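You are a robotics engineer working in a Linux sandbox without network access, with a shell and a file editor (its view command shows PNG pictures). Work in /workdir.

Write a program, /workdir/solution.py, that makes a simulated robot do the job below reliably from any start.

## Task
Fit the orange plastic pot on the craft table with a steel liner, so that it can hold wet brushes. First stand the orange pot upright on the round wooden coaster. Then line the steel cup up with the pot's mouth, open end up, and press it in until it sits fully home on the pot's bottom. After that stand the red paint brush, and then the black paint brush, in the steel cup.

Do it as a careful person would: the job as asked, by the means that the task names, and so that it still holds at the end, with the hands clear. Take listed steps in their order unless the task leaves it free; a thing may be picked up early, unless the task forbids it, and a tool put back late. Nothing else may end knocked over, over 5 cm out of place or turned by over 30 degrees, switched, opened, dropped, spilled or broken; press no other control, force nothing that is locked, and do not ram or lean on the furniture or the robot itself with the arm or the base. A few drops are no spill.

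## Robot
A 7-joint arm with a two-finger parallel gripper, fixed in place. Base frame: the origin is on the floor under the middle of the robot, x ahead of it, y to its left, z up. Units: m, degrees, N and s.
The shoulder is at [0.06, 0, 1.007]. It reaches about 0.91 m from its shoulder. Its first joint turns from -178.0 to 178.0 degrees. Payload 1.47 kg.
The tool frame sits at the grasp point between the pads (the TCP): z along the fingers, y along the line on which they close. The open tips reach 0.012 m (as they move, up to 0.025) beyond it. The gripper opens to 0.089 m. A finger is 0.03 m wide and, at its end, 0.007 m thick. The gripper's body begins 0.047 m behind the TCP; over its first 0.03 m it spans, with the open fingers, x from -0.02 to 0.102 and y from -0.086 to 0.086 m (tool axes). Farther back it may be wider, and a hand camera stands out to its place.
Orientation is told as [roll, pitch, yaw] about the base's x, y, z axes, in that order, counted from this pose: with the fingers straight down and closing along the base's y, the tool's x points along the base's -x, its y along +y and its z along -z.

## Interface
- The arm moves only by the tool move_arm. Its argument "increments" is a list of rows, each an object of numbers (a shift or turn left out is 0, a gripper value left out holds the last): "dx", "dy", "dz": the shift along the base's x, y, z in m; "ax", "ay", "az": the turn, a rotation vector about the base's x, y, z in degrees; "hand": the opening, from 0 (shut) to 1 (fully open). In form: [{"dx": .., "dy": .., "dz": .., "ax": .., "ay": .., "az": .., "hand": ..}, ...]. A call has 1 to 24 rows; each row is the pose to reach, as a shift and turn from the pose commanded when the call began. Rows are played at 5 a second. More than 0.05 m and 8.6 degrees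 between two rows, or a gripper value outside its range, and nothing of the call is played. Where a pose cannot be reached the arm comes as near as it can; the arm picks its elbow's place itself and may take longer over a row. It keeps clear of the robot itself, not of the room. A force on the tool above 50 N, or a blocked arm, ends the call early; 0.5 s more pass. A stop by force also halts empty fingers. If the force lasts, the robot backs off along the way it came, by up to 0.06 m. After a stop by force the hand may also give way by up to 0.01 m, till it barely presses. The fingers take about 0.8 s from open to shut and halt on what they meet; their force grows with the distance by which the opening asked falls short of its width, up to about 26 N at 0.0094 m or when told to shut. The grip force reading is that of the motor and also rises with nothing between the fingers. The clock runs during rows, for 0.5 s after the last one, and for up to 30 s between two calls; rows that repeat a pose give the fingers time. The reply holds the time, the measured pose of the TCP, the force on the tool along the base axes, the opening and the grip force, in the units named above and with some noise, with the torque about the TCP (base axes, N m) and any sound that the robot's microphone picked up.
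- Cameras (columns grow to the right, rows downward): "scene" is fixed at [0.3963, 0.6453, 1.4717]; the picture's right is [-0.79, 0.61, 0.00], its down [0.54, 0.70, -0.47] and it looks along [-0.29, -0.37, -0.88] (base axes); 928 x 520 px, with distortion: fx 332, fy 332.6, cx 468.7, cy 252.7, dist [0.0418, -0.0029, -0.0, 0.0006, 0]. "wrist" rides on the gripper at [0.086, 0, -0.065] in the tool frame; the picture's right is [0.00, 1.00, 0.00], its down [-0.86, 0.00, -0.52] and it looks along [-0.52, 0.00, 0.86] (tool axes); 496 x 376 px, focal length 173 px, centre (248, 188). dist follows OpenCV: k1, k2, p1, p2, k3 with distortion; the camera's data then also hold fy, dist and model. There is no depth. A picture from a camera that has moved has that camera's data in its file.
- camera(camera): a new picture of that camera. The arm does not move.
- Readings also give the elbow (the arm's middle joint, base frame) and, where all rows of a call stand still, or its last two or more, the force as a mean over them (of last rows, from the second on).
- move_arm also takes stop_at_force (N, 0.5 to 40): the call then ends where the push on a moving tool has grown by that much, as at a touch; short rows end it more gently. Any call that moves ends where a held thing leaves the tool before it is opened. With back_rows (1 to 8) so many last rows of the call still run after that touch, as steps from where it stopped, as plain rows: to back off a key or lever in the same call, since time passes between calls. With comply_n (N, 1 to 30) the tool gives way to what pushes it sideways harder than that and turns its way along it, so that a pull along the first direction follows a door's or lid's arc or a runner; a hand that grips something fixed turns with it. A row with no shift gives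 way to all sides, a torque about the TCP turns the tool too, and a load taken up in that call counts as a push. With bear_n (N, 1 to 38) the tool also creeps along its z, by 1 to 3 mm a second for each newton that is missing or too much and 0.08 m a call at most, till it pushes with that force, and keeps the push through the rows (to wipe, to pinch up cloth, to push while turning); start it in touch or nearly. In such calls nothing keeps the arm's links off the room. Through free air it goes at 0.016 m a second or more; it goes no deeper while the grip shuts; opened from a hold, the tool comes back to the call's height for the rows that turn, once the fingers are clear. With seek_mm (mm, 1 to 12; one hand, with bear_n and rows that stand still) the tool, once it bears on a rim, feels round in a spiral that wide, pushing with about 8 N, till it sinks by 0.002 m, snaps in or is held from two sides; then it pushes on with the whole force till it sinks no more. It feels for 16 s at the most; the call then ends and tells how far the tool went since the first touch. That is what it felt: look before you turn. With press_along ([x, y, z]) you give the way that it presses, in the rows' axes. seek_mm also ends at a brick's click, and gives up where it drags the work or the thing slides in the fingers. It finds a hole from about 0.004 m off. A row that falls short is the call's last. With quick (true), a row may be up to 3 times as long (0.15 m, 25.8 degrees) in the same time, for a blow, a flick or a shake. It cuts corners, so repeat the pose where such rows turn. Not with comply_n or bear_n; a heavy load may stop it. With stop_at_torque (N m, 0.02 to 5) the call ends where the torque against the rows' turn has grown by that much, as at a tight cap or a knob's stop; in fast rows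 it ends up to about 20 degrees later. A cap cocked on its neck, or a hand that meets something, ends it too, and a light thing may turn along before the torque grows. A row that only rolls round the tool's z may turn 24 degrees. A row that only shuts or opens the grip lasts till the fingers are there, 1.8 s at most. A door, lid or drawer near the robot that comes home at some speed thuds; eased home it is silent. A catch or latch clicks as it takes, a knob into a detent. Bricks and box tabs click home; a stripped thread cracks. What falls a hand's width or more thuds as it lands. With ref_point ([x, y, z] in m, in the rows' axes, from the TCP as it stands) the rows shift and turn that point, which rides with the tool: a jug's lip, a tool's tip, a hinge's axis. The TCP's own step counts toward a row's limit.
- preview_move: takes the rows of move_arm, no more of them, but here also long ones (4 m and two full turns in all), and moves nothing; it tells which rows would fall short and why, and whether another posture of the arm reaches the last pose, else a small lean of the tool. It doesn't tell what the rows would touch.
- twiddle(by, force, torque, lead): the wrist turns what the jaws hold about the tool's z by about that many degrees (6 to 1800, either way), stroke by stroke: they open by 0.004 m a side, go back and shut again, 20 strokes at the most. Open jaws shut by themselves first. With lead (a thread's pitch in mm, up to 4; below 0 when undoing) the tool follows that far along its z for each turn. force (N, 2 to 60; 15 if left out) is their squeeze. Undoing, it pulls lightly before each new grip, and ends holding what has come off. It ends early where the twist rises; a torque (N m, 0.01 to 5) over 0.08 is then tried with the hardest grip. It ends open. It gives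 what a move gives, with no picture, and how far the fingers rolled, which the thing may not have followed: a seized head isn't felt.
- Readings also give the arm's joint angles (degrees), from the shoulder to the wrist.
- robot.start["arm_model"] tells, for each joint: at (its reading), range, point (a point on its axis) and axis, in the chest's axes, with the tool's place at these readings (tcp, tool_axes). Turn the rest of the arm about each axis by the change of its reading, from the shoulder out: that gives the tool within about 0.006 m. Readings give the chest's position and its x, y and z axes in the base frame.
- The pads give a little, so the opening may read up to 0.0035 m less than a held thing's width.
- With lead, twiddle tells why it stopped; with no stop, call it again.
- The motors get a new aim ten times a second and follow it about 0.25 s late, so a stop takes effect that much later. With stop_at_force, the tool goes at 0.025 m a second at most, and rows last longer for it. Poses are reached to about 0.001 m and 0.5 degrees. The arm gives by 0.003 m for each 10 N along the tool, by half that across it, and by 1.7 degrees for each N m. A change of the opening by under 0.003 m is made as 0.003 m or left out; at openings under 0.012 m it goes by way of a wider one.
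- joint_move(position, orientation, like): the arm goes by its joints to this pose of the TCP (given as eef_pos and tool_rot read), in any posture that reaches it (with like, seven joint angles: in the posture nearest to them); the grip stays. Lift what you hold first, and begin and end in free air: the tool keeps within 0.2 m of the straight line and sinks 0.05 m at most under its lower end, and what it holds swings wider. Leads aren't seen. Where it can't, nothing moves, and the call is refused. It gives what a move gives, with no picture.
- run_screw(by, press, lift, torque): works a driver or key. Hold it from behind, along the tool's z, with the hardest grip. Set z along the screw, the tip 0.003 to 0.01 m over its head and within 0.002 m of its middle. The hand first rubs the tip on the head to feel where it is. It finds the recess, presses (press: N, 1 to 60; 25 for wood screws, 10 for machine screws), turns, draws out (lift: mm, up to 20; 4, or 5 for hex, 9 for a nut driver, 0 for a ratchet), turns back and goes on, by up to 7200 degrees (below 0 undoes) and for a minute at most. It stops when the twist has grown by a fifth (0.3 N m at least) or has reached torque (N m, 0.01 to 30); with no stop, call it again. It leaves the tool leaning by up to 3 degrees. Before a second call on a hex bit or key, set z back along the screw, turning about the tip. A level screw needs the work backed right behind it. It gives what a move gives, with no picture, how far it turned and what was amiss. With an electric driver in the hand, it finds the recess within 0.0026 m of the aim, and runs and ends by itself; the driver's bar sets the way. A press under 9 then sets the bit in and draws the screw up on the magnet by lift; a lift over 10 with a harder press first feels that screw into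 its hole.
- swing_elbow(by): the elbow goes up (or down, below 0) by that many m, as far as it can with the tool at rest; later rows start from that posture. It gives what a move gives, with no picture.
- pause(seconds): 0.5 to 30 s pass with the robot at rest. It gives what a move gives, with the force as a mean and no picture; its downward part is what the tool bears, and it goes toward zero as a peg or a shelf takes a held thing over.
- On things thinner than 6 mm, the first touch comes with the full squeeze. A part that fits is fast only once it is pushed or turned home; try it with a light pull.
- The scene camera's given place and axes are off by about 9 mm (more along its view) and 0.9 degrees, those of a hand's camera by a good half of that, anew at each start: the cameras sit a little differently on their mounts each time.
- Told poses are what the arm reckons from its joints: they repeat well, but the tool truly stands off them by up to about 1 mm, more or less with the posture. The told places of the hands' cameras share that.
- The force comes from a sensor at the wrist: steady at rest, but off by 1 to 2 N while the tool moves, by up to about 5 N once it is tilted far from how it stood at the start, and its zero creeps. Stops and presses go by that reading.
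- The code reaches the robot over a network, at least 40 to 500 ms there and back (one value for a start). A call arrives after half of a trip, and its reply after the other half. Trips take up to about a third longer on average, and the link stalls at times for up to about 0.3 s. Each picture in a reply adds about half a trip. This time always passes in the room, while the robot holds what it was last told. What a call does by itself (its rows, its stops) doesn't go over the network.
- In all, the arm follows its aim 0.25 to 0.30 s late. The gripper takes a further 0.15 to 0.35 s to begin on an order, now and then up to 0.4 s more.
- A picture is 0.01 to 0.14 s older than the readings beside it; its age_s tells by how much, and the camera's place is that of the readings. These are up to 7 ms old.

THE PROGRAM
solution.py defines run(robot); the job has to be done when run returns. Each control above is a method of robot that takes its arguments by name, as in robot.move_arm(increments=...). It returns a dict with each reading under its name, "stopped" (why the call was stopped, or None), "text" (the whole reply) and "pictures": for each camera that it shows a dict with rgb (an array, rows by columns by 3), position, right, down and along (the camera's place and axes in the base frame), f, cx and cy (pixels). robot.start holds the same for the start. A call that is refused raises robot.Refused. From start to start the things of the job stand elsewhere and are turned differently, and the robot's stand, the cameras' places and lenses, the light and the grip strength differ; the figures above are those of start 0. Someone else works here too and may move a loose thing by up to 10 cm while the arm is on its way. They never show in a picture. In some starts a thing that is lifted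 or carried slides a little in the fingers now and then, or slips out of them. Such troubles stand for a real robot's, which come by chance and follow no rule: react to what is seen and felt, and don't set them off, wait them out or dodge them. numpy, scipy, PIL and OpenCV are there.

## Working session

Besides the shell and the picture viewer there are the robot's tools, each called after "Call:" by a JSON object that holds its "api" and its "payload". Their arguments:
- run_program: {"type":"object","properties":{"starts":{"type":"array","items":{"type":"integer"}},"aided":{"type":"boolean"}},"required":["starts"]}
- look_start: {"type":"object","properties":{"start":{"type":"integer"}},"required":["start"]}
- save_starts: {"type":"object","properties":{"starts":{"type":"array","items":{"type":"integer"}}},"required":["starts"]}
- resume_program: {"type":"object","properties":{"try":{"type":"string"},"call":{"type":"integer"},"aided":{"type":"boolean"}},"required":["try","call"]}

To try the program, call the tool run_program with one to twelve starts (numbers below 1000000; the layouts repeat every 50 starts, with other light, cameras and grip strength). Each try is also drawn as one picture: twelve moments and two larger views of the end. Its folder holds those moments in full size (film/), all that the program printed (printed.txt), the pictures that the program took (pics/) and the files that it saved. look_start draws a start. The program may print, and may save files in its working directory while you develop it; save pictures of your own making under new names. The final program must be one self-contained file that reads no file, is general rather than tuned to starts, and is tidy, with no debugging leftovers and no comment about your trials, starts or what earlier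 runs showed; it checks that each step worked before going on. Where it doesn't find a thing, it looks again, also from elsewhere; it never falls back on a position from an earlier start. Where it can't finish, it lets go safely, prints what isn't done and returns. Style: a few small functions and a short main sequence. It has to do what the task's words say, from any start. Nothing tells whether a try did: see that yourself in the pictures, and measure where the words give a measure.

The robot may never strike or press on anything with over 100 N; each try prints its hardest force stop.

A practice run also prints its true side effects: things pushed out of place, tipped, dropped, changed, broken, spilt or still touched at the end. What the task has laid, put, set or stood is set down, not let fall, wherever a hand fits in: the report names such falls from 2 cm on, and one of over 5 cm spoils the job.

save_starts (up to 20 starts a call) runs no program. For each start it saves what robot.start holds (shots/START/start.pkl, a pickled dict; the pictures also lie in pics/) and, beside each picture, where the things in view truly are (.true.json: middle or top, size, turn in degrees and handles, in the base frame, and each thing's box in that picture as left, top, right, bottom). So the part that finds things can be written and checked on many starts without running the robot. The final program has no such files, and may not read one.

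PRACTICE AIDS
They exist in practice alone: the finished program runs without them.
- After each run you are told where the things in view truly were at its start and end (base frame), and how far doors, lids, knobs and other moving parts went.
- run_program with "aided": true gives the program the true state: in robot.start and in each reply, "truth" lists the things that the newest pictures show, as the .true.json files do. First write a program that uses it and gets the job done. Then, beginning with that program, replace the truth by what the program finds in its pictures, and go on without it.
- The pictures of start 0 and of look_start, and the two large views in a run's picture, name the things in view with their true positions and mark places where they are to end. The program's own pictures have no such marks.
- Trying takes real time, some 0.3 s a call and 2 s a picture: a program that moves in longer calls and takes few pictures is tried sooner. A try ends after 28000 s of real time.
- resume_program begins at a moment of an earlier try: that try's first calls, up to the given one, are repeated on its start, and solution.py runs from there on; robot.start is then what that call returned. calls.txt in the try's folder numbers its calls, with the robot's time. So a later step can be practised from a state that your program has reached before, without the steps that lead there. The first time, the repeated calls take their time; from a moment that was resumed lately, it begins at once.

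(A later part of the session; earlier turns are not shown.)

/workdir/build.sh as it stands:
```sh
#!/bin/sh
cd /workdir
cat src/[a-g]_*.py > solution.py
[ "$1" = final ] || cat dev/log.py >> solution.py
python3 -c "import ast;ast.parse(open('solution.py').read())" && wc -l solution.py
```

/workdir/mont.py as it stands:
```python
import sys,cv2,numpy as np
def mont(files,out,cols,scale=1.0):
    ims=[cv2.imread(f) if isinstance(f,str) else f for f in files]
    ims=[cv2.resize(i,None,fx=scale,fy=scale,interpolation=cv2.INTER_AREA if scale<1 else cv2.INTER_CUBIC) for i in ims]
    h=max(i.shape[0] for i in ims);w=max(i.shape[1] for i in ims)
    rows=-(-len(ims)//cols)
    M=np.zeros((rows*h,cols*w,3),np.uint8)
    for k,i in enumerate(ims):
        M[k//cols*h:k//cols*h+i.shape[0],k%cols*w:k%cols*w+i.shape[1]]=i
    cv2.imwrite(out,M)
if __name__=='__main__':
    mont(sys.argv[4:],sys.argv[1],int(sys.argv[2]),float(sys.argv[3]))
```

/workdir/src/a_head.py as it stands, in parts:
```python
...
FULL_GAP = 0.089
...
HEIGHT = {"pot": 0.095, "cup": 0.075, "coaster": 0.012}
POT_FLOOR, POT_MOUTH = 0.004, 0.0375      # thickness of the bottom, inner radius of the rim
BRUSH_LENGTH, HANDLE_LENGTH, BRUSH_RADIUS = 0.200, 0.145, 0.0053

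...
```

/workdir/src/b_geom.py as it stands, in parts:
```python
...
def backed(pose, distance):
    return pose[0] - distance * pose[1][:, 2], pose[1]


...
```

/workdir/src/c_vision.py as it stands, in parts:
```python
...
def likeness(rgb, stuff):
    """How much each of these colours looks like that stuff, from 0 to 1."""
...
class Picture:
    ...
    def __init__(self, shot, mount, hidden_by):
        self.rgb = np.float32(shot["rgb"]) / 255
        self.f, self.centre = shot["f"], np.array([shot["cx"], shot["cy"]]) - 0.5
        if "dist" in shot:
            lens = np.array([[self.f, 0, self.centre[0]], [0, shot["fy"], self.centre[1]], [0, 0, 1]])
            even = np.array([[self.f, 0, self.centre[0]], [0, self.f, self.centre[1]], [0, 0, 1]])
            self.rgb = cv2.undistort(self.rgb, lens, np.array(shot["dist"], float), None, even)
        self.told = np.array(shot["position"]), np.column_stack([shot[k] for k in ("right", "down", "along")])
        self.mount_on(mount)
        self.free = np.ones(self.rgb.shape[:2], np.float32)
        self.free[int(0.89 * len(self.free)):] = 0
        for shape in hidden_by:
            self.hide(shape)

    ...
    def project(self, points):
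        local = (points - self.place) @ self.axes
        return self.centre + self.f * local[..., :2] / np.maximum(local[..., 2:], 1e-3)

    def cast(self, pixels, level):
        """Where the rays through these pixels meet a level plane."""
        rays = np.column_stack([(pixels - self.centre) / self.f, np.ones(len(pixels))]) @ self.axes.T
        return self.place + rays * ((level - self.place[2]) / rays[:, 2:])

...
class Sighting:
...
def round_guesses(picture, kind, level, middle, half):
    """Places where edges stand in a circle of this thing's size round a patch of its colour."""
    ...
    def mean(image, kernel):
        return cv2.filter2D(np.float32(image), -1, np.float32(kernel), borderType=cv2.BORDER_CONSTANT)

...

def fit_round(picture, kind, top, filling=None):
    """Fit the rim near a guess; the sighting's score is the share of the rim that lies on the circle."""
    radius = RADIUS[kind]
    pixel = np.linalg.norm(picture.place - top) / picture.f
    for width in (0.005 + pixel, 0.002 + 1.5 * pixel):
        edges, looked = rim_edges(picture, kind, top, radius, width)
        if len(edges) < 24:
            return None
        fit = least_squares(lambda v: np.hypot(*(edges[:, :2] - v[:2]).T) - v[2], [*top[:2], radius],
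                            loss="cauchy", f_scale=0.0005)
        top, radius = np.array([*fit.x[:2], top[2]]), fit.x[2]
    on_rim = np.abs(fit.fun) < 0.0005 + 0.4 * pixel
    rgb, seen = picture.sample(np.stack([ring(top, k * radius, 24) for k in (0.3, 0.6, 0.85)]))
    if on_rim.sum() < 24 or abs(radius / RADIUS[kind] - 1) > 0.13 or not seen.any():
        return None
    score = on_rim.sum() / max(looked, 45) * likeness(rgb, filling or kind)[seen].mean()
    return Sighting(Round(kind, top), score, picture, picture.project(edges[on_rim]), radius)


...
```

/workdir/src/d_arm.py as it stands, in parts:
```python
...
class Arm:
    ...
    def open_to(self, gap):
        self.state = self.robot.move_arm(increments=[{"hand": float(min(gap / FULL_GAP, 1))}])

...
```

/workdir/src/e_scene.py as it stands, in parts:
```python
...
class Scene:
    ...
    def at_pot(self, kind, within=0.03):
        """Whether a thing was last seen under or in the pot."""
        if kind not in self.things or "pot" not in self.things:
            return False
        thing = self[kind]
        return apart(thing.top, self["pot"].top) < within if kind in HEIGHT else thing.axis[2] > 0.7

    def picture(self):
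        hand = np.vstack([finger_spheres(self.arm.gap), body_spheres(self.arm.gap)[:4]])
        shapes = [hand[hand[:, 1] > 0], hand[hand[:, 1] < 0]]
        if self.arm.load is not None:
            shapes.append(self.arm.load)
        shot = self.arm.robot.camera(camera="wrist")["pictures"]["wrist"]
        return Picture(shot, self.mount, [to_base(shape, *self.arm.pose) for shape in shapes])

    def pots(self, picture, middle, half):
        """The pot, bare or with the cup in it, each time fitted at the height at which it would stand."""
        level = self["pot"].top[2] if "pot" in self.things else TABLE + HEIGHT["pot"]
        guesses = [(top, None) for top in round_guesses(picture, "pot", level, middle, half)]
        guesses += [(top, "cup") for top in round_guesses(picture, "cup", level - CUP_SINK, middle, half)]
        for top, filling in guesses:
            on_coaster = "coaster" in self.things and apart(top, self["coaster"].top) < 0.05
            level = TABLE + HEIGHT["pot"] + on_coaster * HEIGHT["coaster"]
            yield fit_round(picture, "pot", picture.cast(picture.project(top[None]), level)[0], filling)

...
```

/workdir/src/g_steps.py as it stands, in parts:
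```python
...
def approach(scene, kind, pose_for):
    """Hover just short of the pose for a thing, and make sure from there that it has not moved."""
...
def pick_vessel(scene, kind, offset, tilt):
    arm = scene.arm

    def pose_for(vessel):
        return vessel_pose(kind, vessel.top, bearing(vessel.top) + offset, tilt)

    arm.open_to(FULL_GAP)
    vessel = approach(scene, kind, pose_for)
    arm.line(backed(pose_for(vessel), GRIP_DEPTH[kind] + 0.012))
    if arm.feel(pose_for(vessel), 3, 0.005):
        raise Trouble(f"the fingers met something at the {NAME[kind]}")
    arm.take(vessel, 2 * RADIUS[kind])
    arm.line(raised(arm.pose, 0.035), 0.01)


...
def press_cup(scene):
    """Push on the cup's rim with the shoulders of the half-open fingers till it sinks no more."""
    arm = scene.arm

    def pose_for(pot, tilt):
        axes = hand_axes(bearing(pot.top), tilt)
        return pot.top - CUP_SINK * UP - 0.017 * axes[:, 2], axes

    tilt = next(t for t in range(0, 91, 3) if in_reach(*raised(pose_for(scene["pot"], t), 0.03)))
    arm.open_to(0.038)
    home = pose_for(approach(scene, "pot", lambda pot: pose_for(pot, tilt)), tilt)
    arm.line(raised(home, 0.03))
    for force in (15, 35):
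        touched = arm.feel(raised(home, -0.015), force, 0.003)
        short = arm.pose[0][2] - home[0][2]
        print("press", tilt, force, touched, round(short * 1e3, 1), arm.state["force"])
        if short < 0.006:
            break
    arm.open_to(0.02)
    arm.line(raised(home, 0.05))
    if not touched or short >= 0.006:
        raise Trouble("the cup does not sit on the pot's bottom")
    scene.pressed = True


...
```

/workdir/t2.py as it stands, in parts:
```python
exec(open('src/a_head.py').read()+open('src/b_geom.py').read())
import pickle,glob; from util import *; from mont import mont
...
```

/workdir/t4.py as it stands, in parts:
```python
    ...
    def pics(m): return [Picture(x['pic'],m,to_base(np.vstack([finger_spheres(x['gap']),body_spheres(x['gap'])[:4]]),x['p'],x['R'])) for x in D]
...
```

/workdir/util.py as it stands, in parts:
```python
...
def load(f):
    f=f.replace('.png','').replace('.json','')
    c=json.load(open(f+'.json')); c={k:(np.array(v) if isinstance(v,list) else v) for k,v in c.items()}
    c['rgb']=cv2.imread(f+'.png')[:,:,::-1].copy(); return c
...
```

```bash
cd /workdir && python3 - <<'E'
s=open('src/a_head.py').read()
s=s.replace('''BRUSH_LENGTH, HANDLE''','''CUP_SINK = HEIGHT["pot"] - POT_FLOOR - HEIGHT["cup"]   # the liner's rim under the pot's
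CUP_FLOOR = 0.006                         # the liner's floor over the pot's foot
BRUSH_LENGTH, HANDLE''',1)
open('src/a_head.py','w').write(s)
E
./build.sh; python3 t6.py
```

```text
1094 solution.py
 0 pot (35, 0, 0) cup (5, 0, 0) | (10, 0, 180) [-9  3 71] [  0 -68   0] lean 12@0 room 28 | (30, 0, 0) [ 21 -21  45] [ 54  -6 -84] lean 12@150 room 32 1.2s
 1 pot (10, 0, 0) cup (10, 0, 0) | (10, 0, 180) [  8   7 -49] [  0 -68   0] lean 12@0 room 28 | (20, 0, 180) [ 20   3 -81] [  9 -79  14] lean 12@150 room 29 1.2s
 2 pot (20, 0, 0) cup (0, 0, 0) | (10, 0, 180) [-9  5 60] [  0 -68   0] lean 12@0 room 28 | (30, 0, 0) [ 17 -25  35] [-54  -6  84] lean 12@-150 room 32 1.2s
 3 pot (25, 0, 0) cup (20, 0, 0) | (0, 0, 180) [  0   0 -26] [  0 -78   0] lean 12@0 room 26 RELAY (0.06, -15, 0, 180) r0.76 | (30, 0, 0) [-14 -27 -27] [  27  -61 -144] lean 12@150 room 33 0.9s
 4 pot (15, 0, 0) cup (0, 0, 0) | (20, 0, 180) [-20  -4 100] [  0 -58   0] lean 12@0 room 31 | (20, 5, 180) [ 19  -8 -99] [  9 -79  14] lean 12@150 room 30 1.2s
 5 pot (5, 0, 0) cup (0, 0, 0) | (20, 0, 180) [-20   2  86] [  0 -58   0] lean 12@0 room 31 | (10, 5, 180) [  9   7 -26] [  6 -78  17] lean 12@90 room 27 0.8s
 6 pot (0, 0, 0) cup (0, 0, 0) | (10, 0, 180) [  8   6 -53] [  0 -68   0] lean 12@0 room 28 | (30, 0, 0) [ 26 -14  61] [-54  -6  84] lean 12@-150 room 32 1.2s
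 7 pot (20, 0, 0) cup (0, 0, 0) | (30, 0, 0) [ -3 -30  -5] [  28  -40 -139] lean 12@60 room 33 | (0, 0, 180) [ 0  0 24] [-24 -77 -25] lean 12@-60 room 18 0.6s
 8 pot (20, 0, 0) cup (20, 0, 0) | (30, 0, 0) [-13 -27 -25] [  28  -40 -139] lean 12@60 room 33 | (-10, 10, 180) [  1 -14 -40] [-12 -80 -16] lean 20@-30 room 9 0.5s
 9 pot (15, 0, 0) cup (25, 0, 0) | (-10, 0, 180) [ 5 -9 31] [  0 -80   0] lean 20@0 room 21 | (30, 0, 0) [-11 -28 -22] [-19 -51 146] lean 12@-90 room 32 0.5s
10 pot (5, 0, 0) cup (10, 0, 0) | (20, 0, 180) [-20   3  82] [  0 -58   0] lean 12@0 room 31 | (10, 0, 180) [-1 10  7] [ -7 -78 -17] lean 12@-90 room 27 0.8s
11 pot (20, 0, 0) cup (15, 0, 0) | (20, 0, 180) [-18  -9 118] [  0 -58   0] lean 12@0 room 31 | (30, 0, 0) [ -6 -29 -11] [-54  -6  84] lean 12@-150 room 32 1.0s
12 pot (40, 0, 0) cup (0, 0, 0) | (20, 0, 180) [-20   1  86] [  0 -58   0] lean 12@0 room 31 | (20, 0, 180) [-20   4  80] [  9 -79  14] lean 12@150 room 29 1.2s
13 pot (0, 0, 0) cup (5, 0, 0) | (20, 0, 180) [ 20   2 -83] [  0 -58   0] lean 12@0 room 31 | (20, 0, 180) [ 20  -2 -97] [  9 -79  14] lean 12@150 room 29 1.2s
14 pot (5, 0, 0) cup (5, 0, 0) | (10, 0, 180) [-2 10 12] [  0 -68   0] lean 12@0 room 28 | (-10, 5, 180) [  3 -11 -12] [  0 -80   0] lean 20@0 room 8 0.3s
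15 pot (15, 0, 0) cup (15, 0, 0) | (10, 0, 180) [  9   3 -72] [  0 -68   0] lean 12@0 room 28 | (0, 10, 180) [  8  -6 -36] [ 79 -16  86] lean 12@120 room 19 0.8s
16 pot (5, 0, 0) cup (0, 0, 0) | (-10, 5, 180) [  4 -10  -4] [  0 -80   0] lean 20@0 room 21 | (10, 0, 180) [-8  6 55] [  5 -78  16] lean 12@90 room 27 1.0s
17 pot (0, 0, 0) cup (0, 0, 0) | (20, 0, 180) [ 20   2 -84] [  0 -58   0] lean 12@0 room 31 | (10, 0, 180) [-4  9 23] [ -6 -78 -17] lean 12@-90 room 27 0.9s
18 pot (10, 0, 0) cup (10, 0, 0) | (20, -5, 180) [-17 -12 112] [  0 -58   0] lean 12@0 room 32 | (10, -5, 180) [-11   2  56] [  7 -78  17] lean 12@90 room 27 1.1s
19 pot (5, 0, 0) cup (0, 0, 0) | (10, 0, 180) [ 1 10 -6] [  0 -68   0] lean 12@-0 room 28 | (0, 0, 180) [ 0  0 -4] [-79 -17 -86] lean 12@-120 room 18 0.4s
20 pot (5, 0, 0) cup (15, 0, 0) | (30, 0, 0) [ 11 -28  22] [  28  -40 -139] lean 12@60 room 33 RELAY (0.03, -15, 0, 0) r0.72 | (30, 0, 0) [-19 -23 -39] [-19 -51 147] lean 12@-90 room 32 1.1s
21 pot (40, 0, 0) cup (15, 0, 0) | (30, 0, 0) [ 11 -28  22] [  28  -40 -139] lean 12@60 room 33 | (10, 0, 180) [-9  4 64] [ -7 -78 -17] lean 12@-90 room 27 1.0s
22 pot (15, 0, 0) cup (0, 0, 0) | (20, 0, 180) [  11  -17 -146] [  0 -58   0] lean 12@-0 room 31 | (30, 0, 0) [-14 -27 -27] [-54  -6  84] lean 12@-150 room 32 1.0s
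23 pot (20, 0, 0) cup (20, 0, 0) | (0, 0, 180) [  0   0 -11] [  0 -78   0] lean 12@0 room 26 | (20, 0, 180) [-17  10  58] [  9 -79  15] lean 12@150 room 29 0.8s
24 pot (0, 0, 0) cup (0, 0, 0) | (0, 0, 180) [  0   0 -30] [  0 -78   0] lean 12@0 room 26 RELAY (0.06, -15, -24, 0) r0.79 | (30, 0, 0) [-12 -27 -24] [ 54  -6 -84] lean 12@150 room 32 0.8s
25 pot (0, 0, 0) cup (0, 0, 0) | (20, 0, 180) [-20  -1  92] [  0 -58   0] lean 12@0 room 31 | (20, 0, 180) [-17  11  57] [  9 -79  14] lean 12@150 room 29 1.2s
26 pot (20, 0, 0) cup (25, 0, 0) | (30, 0, 0) [  2 -30   5] [  28  -40 -139] lean 12@60 room 33 | (0, 15, 180) [  4 -15 -76] [-24 -77 -25] lean 12@-60 room 20 0.5s
27 pot (5, 0, 0) cup (10, 0, 0) | (0, 0, 180) [ 0  0 34] [  0 -78   0] lean 12@0 room 26 RELAY (0.03, -15, 20, 0) r0.78 | (30, 0, 0) [ -4 -30  -7] [ 54  -6 -84] lean 12@150 room 32 0.8s
28 pot (5, 0, 0) cup (0, 0, 0) | (10, 0, 180) [  9   4 -68] [  0 -68   0] lean 12@0 room 28 | (0, 10, 180) [  8  -6 -38] [-79 -17 -86] lean 12@-120 room 19 0.8s
29 pot (25, 0, 0) cup (0, 0, 0) | (10, 0, 180) [  4   9 -22] [  0 -68   0] lean 12@0 room 28 | (20, 0, 180) [-14  14  46] [  9 -79  14] lean 12@150 room 29 0.8s
```

Call:
{"api": "run_program", "payload": {"starts": [1,0], "aided": true}}

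```text
start 1: the program crashed; ended at 9 s after 5 calls; force stops 0; side effects: none; picture: runs/011_start1/film.png
truly, at the start (base frame, m): pencil cup middle [0.349, 0.668, 0.788], turned 76.0 degrees; wooden coaster middle [0.528, 0.537, 0.746], turned 97.0 degrees; steel cup middle [0.628, 0.41, 0.778], turned 105.0 degrees; paint brush middle [0.564, 0.225, 0.745], turned -28.0 degrees; paint brush middle [0.284, 0.515, 0.745], turned -19.0 degrees
truly, at the end (base frame, m): pencil cup middle [0.349, 0.668, 0.788], turned 76.0 degrees; wooden coaster middle [0.528, 0.537, 0.746], turned 97.0 degrees; steel cup middle [0.628, 0.41, 0.778], turned 105.0 degrees; paint brush middle [0.564, 0.225, 0.745], turned -28.0 degrees; paint brush middle [0.284, 0.515, 0.745], turned -19.0 degrees
Traceback (most recent call last):
  File "solution.py", line 1092, in run
    try: _run(_Rob(robot))
         ~~~~^^^^^^^^^^^^^
  File "solution.py", line 1038, in run
    scene.calibrate()
    ~~~~~~~~~~~~~~~^^
  File "solution.py", line 698, in calibrate
    seen = self.survey(list(NAME))
  File "solution.py", line 676, in survey
    seen[kind] += filter(None, [self.spot(kind, picture, picture.place, 0.55)])
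                                ~~~~~~~~~^^^^^^^^^^^^^^^^^^^^^^^^^^^^^^^^^^^^
  File "solution.py", line 1080, in _sp
    s = _spot(self, kind, picture, *a); e = ''
  File "solution.py", line 658, in spot
    best = max(filter(None, self.sightings(kind, picture, middle, half)), key=lambda s: s.score, default=None)
                            ~~~~~~~~~~~~~~^^^^^^^^^^^^^^^^^^^^^^^^^^^^^
  File "solution.py", line 643, in sightings
    return [fit_round(picture, kind, top) for top in guesses + [middle] * (kind in self.things)]
            ~~~~~~~~~^^^^^^^^^^^^^^^^^^^^
  File "solution.py", line 374, in fit_round
    edges, looked = rim_edges(picture, kind, top, radius, width)
                    ~~~~~~~~~^^^^^^^^^^^^^^^^^^^^^^^^^^^^^^^^^^^
  File "solution.py", line 362, in rim_edges
    shade = cv2.GaussianBlur(rgb @ np.float32(EDGE_COLOUR[kind]), (0, 1), 0.6 * pixel / (width / 20))
cv2.error: OpenCV(4.12.0) /io/opencv/modules/imgproc/src/smooth.dispatch.cpp:293: error: (-215:Assertion failed) ksize.width > 0 && ksize.width % 2 == 1 && ksize.height > 0 && ksize.height % 2 == 1 in function 'createGaussianKernels'

start 0: the program crashed; ended at 12 s after 5 calls; force stops 0; side effects: none; picture: runs/011_start0/film.png
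truly, at the start (base frame, m): pencil cup middle [0.194, 0.812, 0.788], turned -16.0 degrees; wooden coaster middle [0.571, 0.356, 0.746], turned -137.0 degrees; steel cup middle [0.564, 0.503, 0.778], turned -50.0 degrees; paint brush middle [0.393, 0.332, 0.745], turned 120.0 degrees; paint brush middle [0.138, 0.651, 0.745], turned -55.0 degrees
truly, at the end (base frame, m): pencil cup middle [0.194, 0.812, 0.788], turned -16.0 degrees; wooden coaster middle [0.571, 0.356, 0.746], turned -137.0 degrees; steel cup middle [0.564, 0.503, 0.778], turned -50.0 degrees; paint brush middle [0.393, 0.332, 0.745], turned 120.0 degrees; paint brush middle [0.138, 0.651, 0.745], turned -55.0 degrees
Traceback (most recent call last):
  File "solution.py", line 1092, in run
    try: _run(_Rob(robot))
         ~~~~^^^^^^^^^^^^^
  File "solution.py", line 1038, in run
    scene.calibrate()
    ~~~~~~~~~~~~~~~^^
  File "solution.py", line 698, in calibrate
    seen = self.survey(list(NAME))
  File "solution.py", line 676, in survey
    seen[kind] += filter(None, [self.spot(kind, picture, picture.place, 0.55)])
                                ~~~~~~~~~^^^^^^^^^^^^^^^^^^^^^^^^^^^^^^^^^^^^
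  File "solution.py", line 1080, in _sp
    s = _spot(self, kind, picture, *a); e = ''
  File "solution.py", line 658, in spot
    best = max(filter(None, self.sightings(kind, picture, middle, half)), key=lambda s: s.score, default=None)
                            ~~~~~~~~~~~~~~^^^^^^^^^^^^^^^^^^^^^^^^^^^^^
  File "solution.py", line 643, in sightings
    return [fit_round(picture, kind, top) for top in guesses + [middle] * (kind in self.things)]
            ~~~~~~~~~^^^^^^^^^^^^^^^^^^^^
  File "solution.py", line 374, in fit_round
    edges, looked = rim_edges(picture, kind, top, radius, width)
                    ~~~~~~~~~^^^^^^^^^^^^^^^^^^^^^^^^^^^^^^^^^^^
  File "solution.py", line 362, in rim_edges
    shade = cv2.GaussianBlur(rgb @ np.float32(EDGE_COLOUR[kind]), (0, 1), 0.6 * pixel / (width / 20))
cv2.error: OpenCV(4.12.0) /io/opencv/modules/imgproc/src/smooth.dispatch.cpp:293: error: (-215:Assertion failed) ksize.width > 0 && ksize.width % 2 == 1 && ksize.height > 0 && ksize.height % 2 == 1 in function 'createGaussianKernels'
```

```bash
cd /workdir && python3 - <<'E'
s=open('src/e_scene.py').read()
s=s.replace('''            return [fit_round(picture, kind, top) for top in guesses + [middle] * (kind in self.things)]''','''            guesses += [self[kind].top] if kind in self.things else []
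            return [fit_round(picture, kind, top) for top in guesses]''',1)
open('src/e_scene.py','w').write(s)
E
./build.sh; wc -l src/*
```

```text
1095 solution.py
   67 src/a_head.py
  168 src/b_geom.py
  227 src/c_vision.py
  110 src/d_arm.py
  152 src/e_scene.py
  118 src/f_plan.py
  209 src/g_steps.py
 1051 total
```

Call:
{"api": "run_program", "payload": {"starts": [1], "aided": true}}

```text
start 1: the program ran to its end; ended at 210 s after 150 calls; force stops 0; side effects: none; picture: runs/012_start1/film.png
truly, at the start (base frame, m): pencil cup middle [0.349, 0.668, 0.788], turned 76.0 degrees; wooden coaster middle [0.528, 0.537, 0.746], turned 97.0 degrees; steel cup middle [0.628, 0.41, 0.778], turned 105.0 degrees; paint brush middle [0.564, 0.225, 0.745], turned -28.0 degrees; paint brush middle [0.284, 0.515, 0.745], turned -19.0 degrees
truly, at the end (base frame, m): pencil cup middle [0.526, 0.537, 0.8], turned 52.0 degrees; wooden coaster middle [0.528, 0.537, 0.746], turned 97.0 degrees; steel cup middle [0.526, 0.536, 0.794], turned 120.0 degrees; paint brush middle [0.564, 0.225, 0.745], turned -28.0 degrees; paint brush middle [0.284, 0.515, 0.745], turned -19.0 degrees; award card middle [0.587, 0.672, 0.742], turned -41.0 degrees; award card middle [0.587, 0.672, 0.741], turned -43.0 degrees; award card middle [0.587, 0.672, 0.74], turned -45.0 degrees; wooden door plaque middle [0.786, 0.532, 0.746], turned 137.0 degrees; glue gun stand switch middle [0.55, 0.882, 0.771], turned to -12.0 degrees (shut -12.0, open 12.0); greeting card middle [0.382, 0.834, 0.74], turned -47.0 degrees; seal press ram middle [0.822, 0.822, 0.894], slid to 0.0 (shut 0.0, open 0.06); seal press lever middle [0.836, 0.836, 0.962],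 turned to -0.0 degrees (shut 0.0, open 34.0); seal press die middle [0.822, 0.822, 0.82], slid to -0.0 (shut 0.0, open 0.024)
truly, parts that move: glue gun stand switch turns from -12 (shut) to 12 (open) degrees: -12 at the start, -12 to -12 on the way, -12 at the end; glue gun trigger slides from 0 (shut) to 12 (open) mm: -0 at the start, -0 to -0 on the way, -0 at the end; seal press ram slides from 0 (shut) to 60 (open) mm: 0 at the start, 0 to 0 on the way, 0 at the end; seal press die slides from 0 (shut) to 24 (open) mm: -0 at the start, -0 to -0 on the way, -0 at the end; seal press lever turns from 0 (shut) to 34 (open) degrees: -0 at the start, -0 to -0 on the way, -0 at the end
Trying to stand the pot on the coaster: the orange pot has been moved.
Trying to press the cup into the pot: the orange pot is no longer in its place.
Trying to press the cup into the pot: the orange pot is no longer in its place.
Trying to press the cup into the pot: the orange pot is no longer in its place.
Trying to press the cup into the pot: the orange pot is no longer in its place.
Trying to press the cup into the pot: the orange pot is no longer in its place.
Trying to press the cup into the pot: the orange pot is no longer in its place.
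Trying to press the cup into the pot: the orange pot is no longer in its place.
Trying to press the cup into the pot: the orange pot is no longer in its place.
Trying to press the cup into the pot: the orange pot is no longer in its place.
Trying to press the cup into the pot: the orange pot is no longer in its place.
Trying to press the cup into the pot: the orange pot is no longer in its place.
Trying to press the cup into the pot: the orange pot is no longer in its place.
Not done: press the cup into the pot; stand the red brush in the cup; stand the black brush in the cup.
```

```bash
cd /workdir && cat > lg.sh <<'E'
#!/bin/sh
# compact view of a run's log
sed -e 's/ J \[[^]]*\]//' -e 's/ elb \[[^]]*\]//' -e 's/move_arm/mv/' -e 's/ {} / /' "$@"
E
chmod +x lg.sh; ./lg.sh runs/012_start1/log.txt | cut -c1-200 | head -105; ls runs/012_start1/pics | head -60 | tr '\n' ' '
```

```text
1 joint_move 0 t 3.4 [0.5637, 0.1287, 1.0368] gap 0.0888 F [0.4, -0.4, 0.3]  
2 mv 7 t 5.3 [0.58, -0.0002, 1.0373] gap 0.0888 F [0.4, -0.2, 0.3]  
3 PICTURE 0
     spot pot None  
     spot coaster 0.91 [0.5329 0.5048 0.752 ] r50.8  err 32.6
     spot cup 1.00 [0.6283 0.3858 0.815 ] r32.6  err 24.2
     spot red 0.95 [0.5659 0.2152 0.7453] r0.0  err 10.0
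     spot black None  
4 mv 12 t 9.0 [0.4858, 0.2988, 1.0366] gap 0.0888 F [0.4, -0.2, 0.5]  
5 PICTURE 1
     spot pot 1.00 [0.3604 0.6473 0.835 ] r37.4  err 23.6
     spot coaster 0.98 [0.5298 0.5264 0.752 ] r50.6  err 10.8
     spot cup 1.00 [0.6248 0.4076 0.815 ] r32.8  err 3.9
     spot red 0.92 [0.565  0.2308 0.7453] r0.0  err 5.9
     spot black None  
6 mv 12 t 12.6 [0.2386, 0.488, 1.0375] gap 0.0888 F [0.4, -0.3, 0.6]  
7 PICTURE 2
     spot pot 1.00 [0.3444 0.6637 0.835 ] r37.8  err 6.2
     spot coaster 0.81 [0.5168 0.541  0.752 ] r50.3  err 11.9
     spot cup 1.00 [0.6125 0.421  0.815 ] r33.3  err 19.0
     spot red 1.00 [0.5588 0.2397 0.7453] r0.0  err 15.6
     spot black 0.78 [0.2835 0.5186 0.7453] r0.0  err 3.6
8 mv 17 t 17.2 [0.2868, 0.6822, 0.9635] gap 0.0888 F [0.3, -0.2, 0.5]  
9 PICTURE 3
     spot pot 1.00 [0.3474 0.6738 0.835 ] r36.8  err 6.0
10 mv 24 t 22.8 [0.4162, 0.6443, 0.9632] gap 0.0888 F [-0.2, -0.4, 0.2]  
11 mv 3 t 23.9 [0.422, 0.6432, 0.9639] gap 0.0888 F [0.3, -0.2, 0.5]  
12 PICTURE 4
     spot pot 1.00 [0.3562 0.6709 0.835 ] r36.8  err 7.7
     mount [4, 2, 3] [ -0.1   3.5 -19.2] [-0.19 -0.1   0.45] 1.5
13 swing_elbow 0 {'by': 0.2} t 25.2 [0.4229, 0.6427, 0.9646] gap 0.0888 F [0.3, -0.1, 0.5]  
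14 mv 16 t 29.0 [0.4695, 0.4591, 0.9361] gap 0.0888 F [0.3, -0.2, 0.4]  
15 PICTURE 5
     spot coaster 0.89 [0.5272 0.5359 0.752 ] r53.4  err 1.3
16 mv 11 t 31.9 [0.3195, 0.5887, 1.02] gap 0.0888 F [0.1, -0.1, 0.4]  
17 PICTURE 6
     spot pot 1.00 [0.3485 0.6678 0.835 ] r40.2  err 0.5
18 mv 1 t 32.8 [0.3193, 0.5888, 1.0199] gap 0.0888 F [0.1, -0.1, 0.4]  
19 mv 10 t 35.4 [0.3439, 0.6567, 0.871] gap 0.0888 F [0.1, 0.1, 0.0]  
20 PICTURE 7
     spot pot 1.00 [0.3069 0.7185 0.835 ] r40.3  err 26.5
>>> Trying to stand the pot on the coaster: the orange pot has been moved.
21 mv 5 t 37.0 [0.3414, 0.6519, 0.9512] gap 0.0888 F [0.1, 0.1, 0.1]  
22 mv 7 t 39.1 [0.2614, 0.586, 1.0191] gap 0.0888 F [0.2, -0.1, 0.2]  
23 PICTURE 8
     spot pot 1.00 [0.2886 0.7413 0.835 ] r40.0  err 0.7
24 swing_elbow 0 {'by': 0.2} t 40.0 [0.2615, 0.5861, 1.019] gap 0.0888 F [0.2, -0.2, 0.2]  
25 mv 12 t 43.0 [0.4673, 0.4679, 0.937] gap 0.0888 F [0.4, -0.1, 0.2]  
26 PICTURE 9
     spot coaster 0.89 [0.5274 0.5359 0.752 ] r53.3  err 1.3
27 mv 13 t 46.3 [0.262, 0.6548, 1.0198] gap 0.0888 F [0.1, 0.0, 0.3]  
28 PICTURE 10
     spot pot 1.00 [0.2887 0.7407 0.835 ] r40.3  err 0.7
29 mv 1 t 47.2 [0.2622, 0.6546, 1.0198] gap 0.0888 F [0.1, 0.0, 0.3]  
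30 mv 9 t 49.6 [0.2826, 0.7185, 0.8683] gap 0.0888 F [0.0, -0.2, 0.2]  
31 PICTURE 11
     spot pot 1.00 [0.2881 0.7416 0.835 ] r40.2  err 0.6
32 mv 2 t 50.7 [0.2824, 0.7238, 0.8592] gap 0.0888 F [0.0, 0.1, 0.0]  
33 mv 10 {'stop_at_force': 3} t 53.2 [0.2866, 0.7373, 0.8218] gap 0.0888 F [0.0, -0.1, 0.1]  
34 mv 1 t 55.1 [0.2866, 0.7374, 0.8223] gap 0.078 F [-0.3, 0.3, 2.4]  
35 mv 5 t 56.7 [0.2864, 0.7369, 0.8567] gap 0.078 F [0.1, 0.0, -1.4]  
36 mv 19 t 61.0 [0.498, 0.502, 0.8584] gap 0.078 F [0.2, 0.0, -1.3]  
37 PICTURE 12
     near hand pencil cup [-0.0071 -0.0004  0.034 ] tilt 0
     spot coaster 0.81 [0.5263 0.5361 0.752 ] r53.9  err 1.9
38 mv 3 t 62.3 [0.5226, 0.5316, 0.8579] gap 0.078 F [0.2, 0.0, -1.3]  
39 mv 12 {'stop_at_force': 3} t 65.2 [0.5232, 0.5329, 0.8345] gap 0.078 F [0.3, 0.2, 0.0] stopped in row 11: the force on the tool changed by as much as was asked; the commanded pose now lies on the r
40 mv 1 t 66.3 [0.5232, 0.5329, 0.8346] gap 0.0888 F [0.1, -0.1, 0.1]  
41 mv 4 t 67.7 [0.5108, 0.5198, 0.8812] gap 0.0888 F [0.1, -0.1, 0.0]  
42 mv 11 t 70.5 [0.4345, 0.4295, 1.0318] gap 0.0888 F [0.3, -0.1, 0.0]  
43 PICTURE 13
     spot pot 1.00 [0.5259 0.5363 0.847 ] r40.2  err 0.7
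     spot coaster 0.82 [0.5267 0.5363 0.752 ] r54.8  err 1.4
44 swing_elbow 0 {'by': 0.2} t 71.5 [0.4347, 0.4297, 1.0318] gap 0.0888 F [0.4, -0.1, 0.1]  
45 mv 8 t 73.6 [0.5537, 0.3352, 0.999] gap 0.0888 F [0.2, -0.1, 0.1]  
46 PICTURE 14
     spot cup 1.00 [0.6272 0.4095 0.815 ] r34.6  err 0.9
47 mv 1 t 74.6 [0.5535, 0.3349, 0.9999] gap 0.0888 F [0.4, -0.1, 0.0]  
48 mv 9 t 76.9 [0.6175, 0.4034, 0.8694] gap 0.0888 F [-0.1, 0.0, -0.1]  
49 PICTURE 15
     spot cup 1.00 [0.6277 0.4106 0.815 ] r35.1  err 0.7
50 mv 3 t 78.2 [0.6217, 0.4055, 0.8455] gap 0.0888 F [-0.1, 0.0, 0.0]  
51 mv 6 {'stop_at_force': 3} t 80.0 [0.6248, 0.4091, 0.821] gap 0.0888 F [0.0, -0.1, -0.2]  
52 mv 1 t 81.8 [0.6249, 0.4089, 0.8214] gap 0.0692 F [0.0, 0.0, -0.2]  
53 mv 5 t 83.4 [0.6251, 0.4093, 0.8563] gap 0.0692 F [0.0, 0.0, -0.9]  
54 mv 16 t 87.2 [0.4778, 0.4802, 0.9479] gap 0.0692 F [0.0, 0.0, -0.7]  
55 PICTURE 16
     near hand steel cup [-0.004  -0.0003  0.0439] tilt 0
     spot pot 1.00 [0.5264 0.5369 0.847 ] r40.1  err 0.4
56 mv 5 t 88.9 [0.5246, 0.5354, 0.9482] gap 0.0692 F [0.1, -0.2, -0.6]  
57 mv 24 {'stop_at_force': 3} t 94.1 [0.524, 0.534, 0.8687] gap 0.0692 F [-0.3, -0.1, 0.6] stopped in row 23: the force on the tool changed by as much as was asked; the commanded pose now lies on the 
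58 mv 1 t 95.2 [0.524, 0.534, 0.8687] gap 0.0888 F [0.0, -0.1, -0.1]  
59 mv 4 t 96.6 [0.5184, 0.5279, 0.9185] gap 0.0888 F [-0.1, 0.0, -0.1]  
60 mv 1 t 98.2 [0.5184, 0.5279, 0.9182] gap 0.0375 F [-0.1, -0.1, -0.2]  
61 mv 4 t 99.5 [0.5244, 0.5333, 0.8971] gap 0.0375 F [-0.2, 0.1, -0.3]  
62 PICTURE 17
     spot pot None  
>>> Trying to press the cup into the pot: the orange pot is no longer in its place.
63 mv 5 t 101.7 [0.522, 0.5316, 0.9774] gap 0.0375 F [-0.1, 0.1, -0.2]  
64 mv 8 t 103.9 [0.4359, 0.4318, 1.0317] gap 0.0375 F [0.0, -0.1, 0.1]  
65 mv 2 t 104.8 [0.4338, 0.4308, 1.0316] gap 0.0375 F [0.0, 0.0, 0.3]  
66 PICTURE 18
     spot pot 0.65 [0.5259 0.5361 0.847 ] r40.7  err 0.9
     spot coaster 0.96 [0.5274 0.5364 0.752 ] r55.1  err 0.9
     spot cup 0.74 [0.5265 0.5368 0.831 ] r34.3  err 0.9
000_scene.json 000_scene.png 000_wrist.json 000_wrist.png 004_wrist.json 004_wrist.png 006_wrist.json 006_wrist.png 009_wrist.json 009_wrist.png 011_wrist.json 011_wrist.png 015_wrist.json 015_wrist.png 019_wrist.json 019_wrist.png 021_wrist.json 021_wrist.png 025_wrist.json 025_wrist.png 028_wrist.json 028_wrist.png 032_wrist.json 032_wrist.png 034_wrist.json 034_wrist.png 038_wrist.json 038_wrist.png 046_wrist.json 046_wrist.png 053_wrist.json 053_wrist.png 057_wrist.json 057_wrist.png 061_wrist.json 061_wrist.png 068_wrist.json 068_wrist.png 078_wrist.json 078_wrist.png 083_wrist.json 083_wrist.png 087_wrist.json 087_wrist.png 092_wrist.json 092_wrist.png 097_wrist.json 097_wrist.png 101_wrist.json 101_wrist.png 106_wrist.json 106_wrist.png 109_wrist.json 109_wrist.png 114_wrist.json 114_wrist.png 119_wrist.json 119_wrist.png 123_wrist.json 123_wrist.png 
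```

```bash
cd /workdir && cat > pv.py <<'E'
import sys,pickle,cv2,numpy as np
from mont import mont
# pv.py out cols scale run:idx,idx ...
ims=[]
for a in sys.argv[4:]:
    d,ix=a.split(':'); import glob; d=glob.glob('runs/%s*'%d)[0] if '_' not in d else 'runs/'+d
    P=pickle.load(open(d+'/pics.pkl','rb'))
    for i in ix.split(','):
        im=P[int(i)]['shot']['rgb'][:,:,::-1].copy(); cv2.putText(im,d[5:]+' #'+i,(3,14),0,.45,(0,255,0),1); ims.append(im)
mont(ims,sys.argv[1],int(sys.argv[2]),float(sys.argv[3]))
E
python3 pv.py m1.png 3 1 012_start1:7,12,13,16,17,18
```

```text
(no output)
```

View /workdir/m1.png

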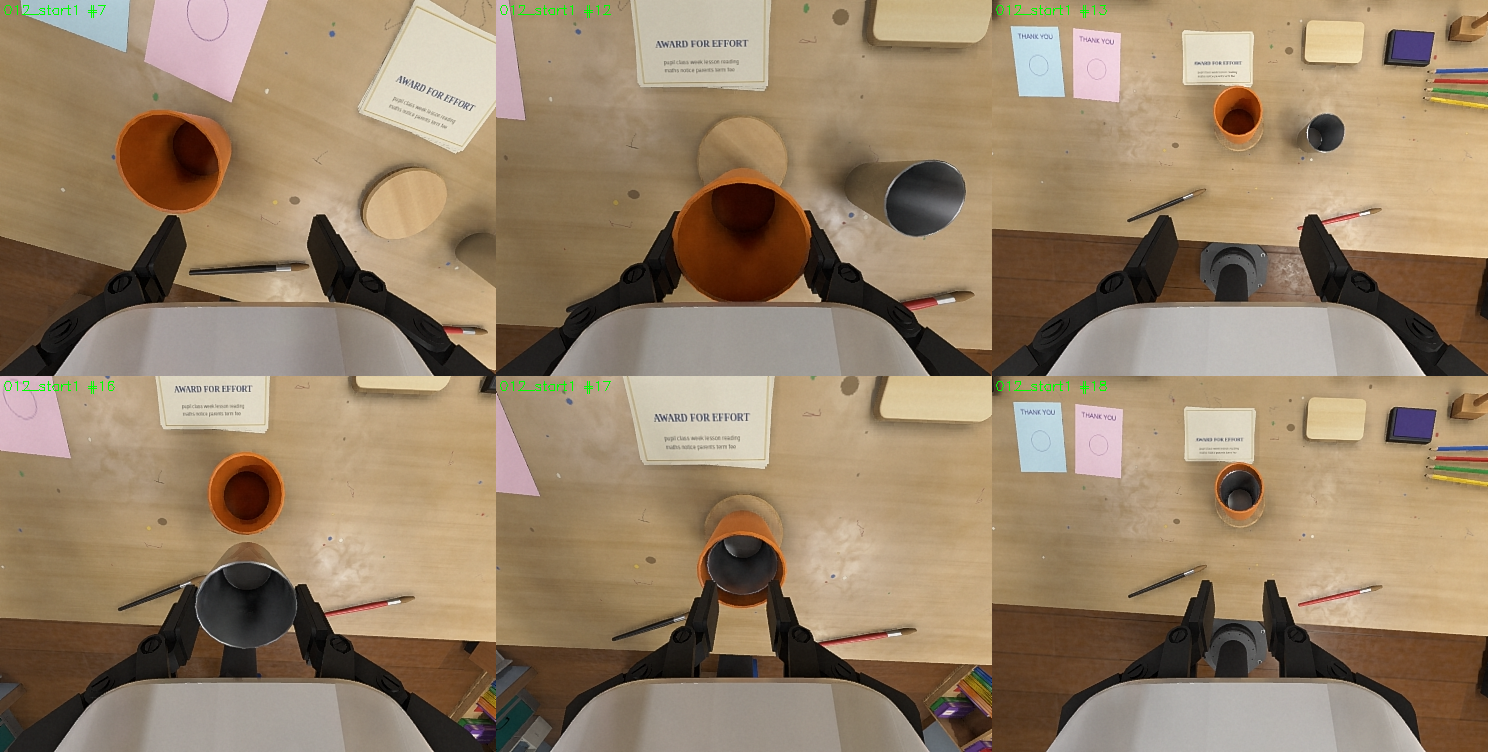

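```bash
cd /workdir && cat > ed.py <<'E'
def sub(f,a,b):
    f='/workdir/src/'+f; s=open(f).read(); assert s.count(a)==1,(f,a[:60],s.count(a)); open(f,'w').write(s.replace(a,b))
E
python3 - <<'E'
from ed import sub
sub('c_vision.py','int(0.89 * len','int(0.8 * len')
sub('c_vision.py','''def fit_round(picture, kind, top, filling=None):''','''def fit_round(picture, kind, top, lined=False):''')
sub('c_vision.py','''    score = on_rim.sum() / max(looked, 45) * likeness(rgb, filling or kind)[seen].mean()
''','''    colour = np.maximum(likeness(rgb, kind), lined * likeness(rgb, "cup"))
    score = on_rim.sum() / max(looked, 45) * colour[seen].mean()
''')
sub('e_scene.py','''        guesses = [(top, None) for top in round_guesses(picture, "pot", level, middle, half)]
        guesses += [(top, "cup") for top in round_guesses(picture, "cup", level - CUP_SINK, middle, half)]
        for top, filling in guesses:''','''        guesses = [(top, False) for top in round_guesses(picture, "pot", level, middle, half)]
        guesses += [(top, True) for top in round_guesses(picture, "cup", level - CUP_SINK, middle, half)]
        guesses += [(self["pot"].top, True)] if self.at_pot("cup") else []
        for top, lined in guesses:''')
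sub('e_scene.py','''            yield fit_round(picture, "pot", picture.cast(picture.project(top[None]), level)[0], filling)''','''            if not lined:
                top = picture.cast(picture.project(top[None]), level)[0]
            yield fit_round(picture, "pot", np.array([*top[:2], level]), lined)''')
sub('g_steps.py','''    arm.open_to(0.038)
    home = pose_for(approach(scene, "pot", lambda pot: pose_for(pot, tilt)), tilt)
''','''    arm.open_to(FULL_GAP)
    home = pose_for(approach(scene, "pot", lambda pot: backed(pose_for(pot, tilt), 0.01)), tilt)
    arm.open_to(0.038)
''')
E
./build.sh
```

```text
1100 solution.py
```

Call:
{"api": "run_program", "payload": {"starts": [1,0], "aided": true}}

```text
start 1: the program ran to its end; ended at 231 s after 148 calls; force stops 0; side effects: none; picture: runs/013_start1/film.png
truly, at the start (base frame, m): pencil cup middle [0.349, 0.668, 0.788], turned 76.0 degrees; wooden coaster middle [0.528, 0.537, 0.746], turned 97.0 degrees; steel cup middle [0.628, 0.41, 0.778], turned 105.0 degrees; paint brush middle [0.564, 0.225, 0.745], turned -28.0 degrees; paint brush middle [0.284, 0.515, 0.745], turned -19.0 degrees
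truly, at the end (base frame, m): pencil cup middle [0.528, 0.538, 0.8], turned 57.0 degrees; wooden coaster middle [0.528, 0.537, 0.746], turned 97.0 degrees; steel cup middle [0.528, 0.538, 0.794], turned 120.0 degrees; paint brush middle [0.548, 0.561, 0.849], turned 47.0 degrees; paint brush middle [0.284, 0.515, 0.745], turned -19.0 degrees
truly, parts that move: glue gun stand switch turns from -12 (shut) to 12 (open) degrees: -12 at the start, -12 to -12 on the way, -12 at the end; glue gun trigger slides from 0 (shut) to 12 (open) mm: -0 at the start, -0 to -0 on the way, -0 at the end; seal press ram slides from 0 (shut) to 60 (open) mm: 0 at the start, 0 to 0 on the way, 0 at the end; seal press die slides from 0 (shut) to 24 (open) mm: -0 at the start, -0 to -0 on the way, -0 at the end; seal press lever turns from 0 (shut) to 34 (open) degrees: -0 at the start, -0 to -0 on the way, -0 at the end; shavings drawer slides from 0 (shut) to 60 (open) mm: 0 at the start, 0 to 0 on the way, 0 at the end; sharpener crank turns from 0 (shut) to 360 (open) degrees: -0 at the start, -0 to -0 on the way, -0 at the end
press 3 15 True -0.2 [-0.7, -0.5, 1.2]
red (0.135, 10, 0, 180) [  8.   7. -49.] [  0. -68.  -0.]
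stand True -1.2
Trying to stand the red brush in the cup: the steel cup is not to be found.
Trying to stand the red brush in the cup: row 9 steps farther than a row can; nothing moved.
Trying to stand the red brush in the cup: row 9 steps farther than a row can; nothing moved.
Trying to stand the red brush in the cup: row 8 steps farther than a row can; nothing moved.
Trying to stand the red brush in the cup: row 7 steps farther than a row can; nothing moved.
Trying to stand the red brush in the cup: row 6 steps farther than a row can; nothing moved.
Trying to stand the red brush in the cup: row 15 steps farther than a row can; nothing moved.
Trying to stand the red brush in the cup: row 15 steps farther than a row can; nothing moved.
Trying to stand the red brush in the cup: row 15 steps farther than a row can; nothing moved.
Trying to stand the red brush in the cup: row 15 steps farther than a row can; nothing moved.
Not done: stand the red brush in the cup; stand the black brush in the cup.

start 0: the program ran to its end; ended at 760 s after 331 calls; force stops 0; side effects: none; picture: runs/013_start0/film.png
truly, at the start (base frame, m): pencil cup middle [0.194, 0.812, 0.788], turned -16.0 degrees; wooden coaster middle [0.571, 0.356, 0.746], turned -137.0 degrees; steel cup middle [0.564, 0.503, 0.778], turned -50.0 degrees; paint brush middle [0.393, 0.332, 0.745], turned 120.0 degrees; paint brush middle [0.138, 0.651, 0.745], turned -55.0 degrees
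truly, at the end (base frame, m): pencil cup middle [0.575, 0.35, 0.8], turned -62.0 degrees; wooden coaster middle [0.571, 0.356, 0.746], turned -137.0 degrees; steel cup middle [0.575, 0.349, 0.794], turned -62.0 degrees; paint brush middle [0.599, 0.369, 0.848], turned 37.0 degrees; paint brush middle [0.138, 0.651, 0.745], turned -55.0 degrees
truly, parts that move: badge press ram slides from 0 (shut) to 50 (open) mm: 0 at the start, 0 to 0 on the way, 0 at the end; glue gun stand switch turns from -12 (shut) to 12 (open) degrees: -12 at the start, -12 to -12 on the way, -12 at the end; glue gun trigger slides from 0 (shut) to 12 (open) mm: -0 at the start, -0 to -0 on the way, -0 at the end; shavings drawer slides from 0 (shut) to 60 (open) mm: 0 at the start, 0 to 0 on the way, 0 at the end; sharpener crank turns from 0 (shut) to 360 (open) degrees: -0 at the start, -0 to -0 on the way, -0 at the end; seal press lever turns from 0 (shut) to 34 (open) degrees: -0 at the start, -0 to -0 on the way, -0 at the end
press 0 15 True 0.1 [-0.4, -0.1, 1.1]
red (0.135, 10, 0, 180) [-9.  3. 70.] [  0. -68.  -0.]
stand True -2.2
Trying to stand the red brush in the cup: the steel cup is not to be found.
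Trying to stand the red brush in the cup: row 2 steps farther than a row can; nothing moved.
Trying to stand the red brush in the cup: row 2 steps farther than a row can; nothing moved.
Trying to stand the red brush in the cup: row 2 steps farther than a row can; nothing moved.
Trying to stand the red brush in the cup: row 2 steps farther than a row can; nothing moved.
Trying to stand the red brush in the cup: row 2 steps farther than a row can; nothing moved.
Trying to stand the red brush in the cup: row 2 steps farther than a row can; nothing moved.
Trying to stand the red brush in the cup: row 2 steps farther than a row can; nothing moved.
Trying to stand the red brush in the cup: row 2 steps farther than a row can; nothing moved.
Trying to stand the red brush in the cup: row 2 steps farther than a row can; nothing moved.
Trying to stand the red brush in the cup: row 2 steps farther than a row can; nothing moved.
Not done: stand the red brush in the cup; stand the black brush in the cup.
```

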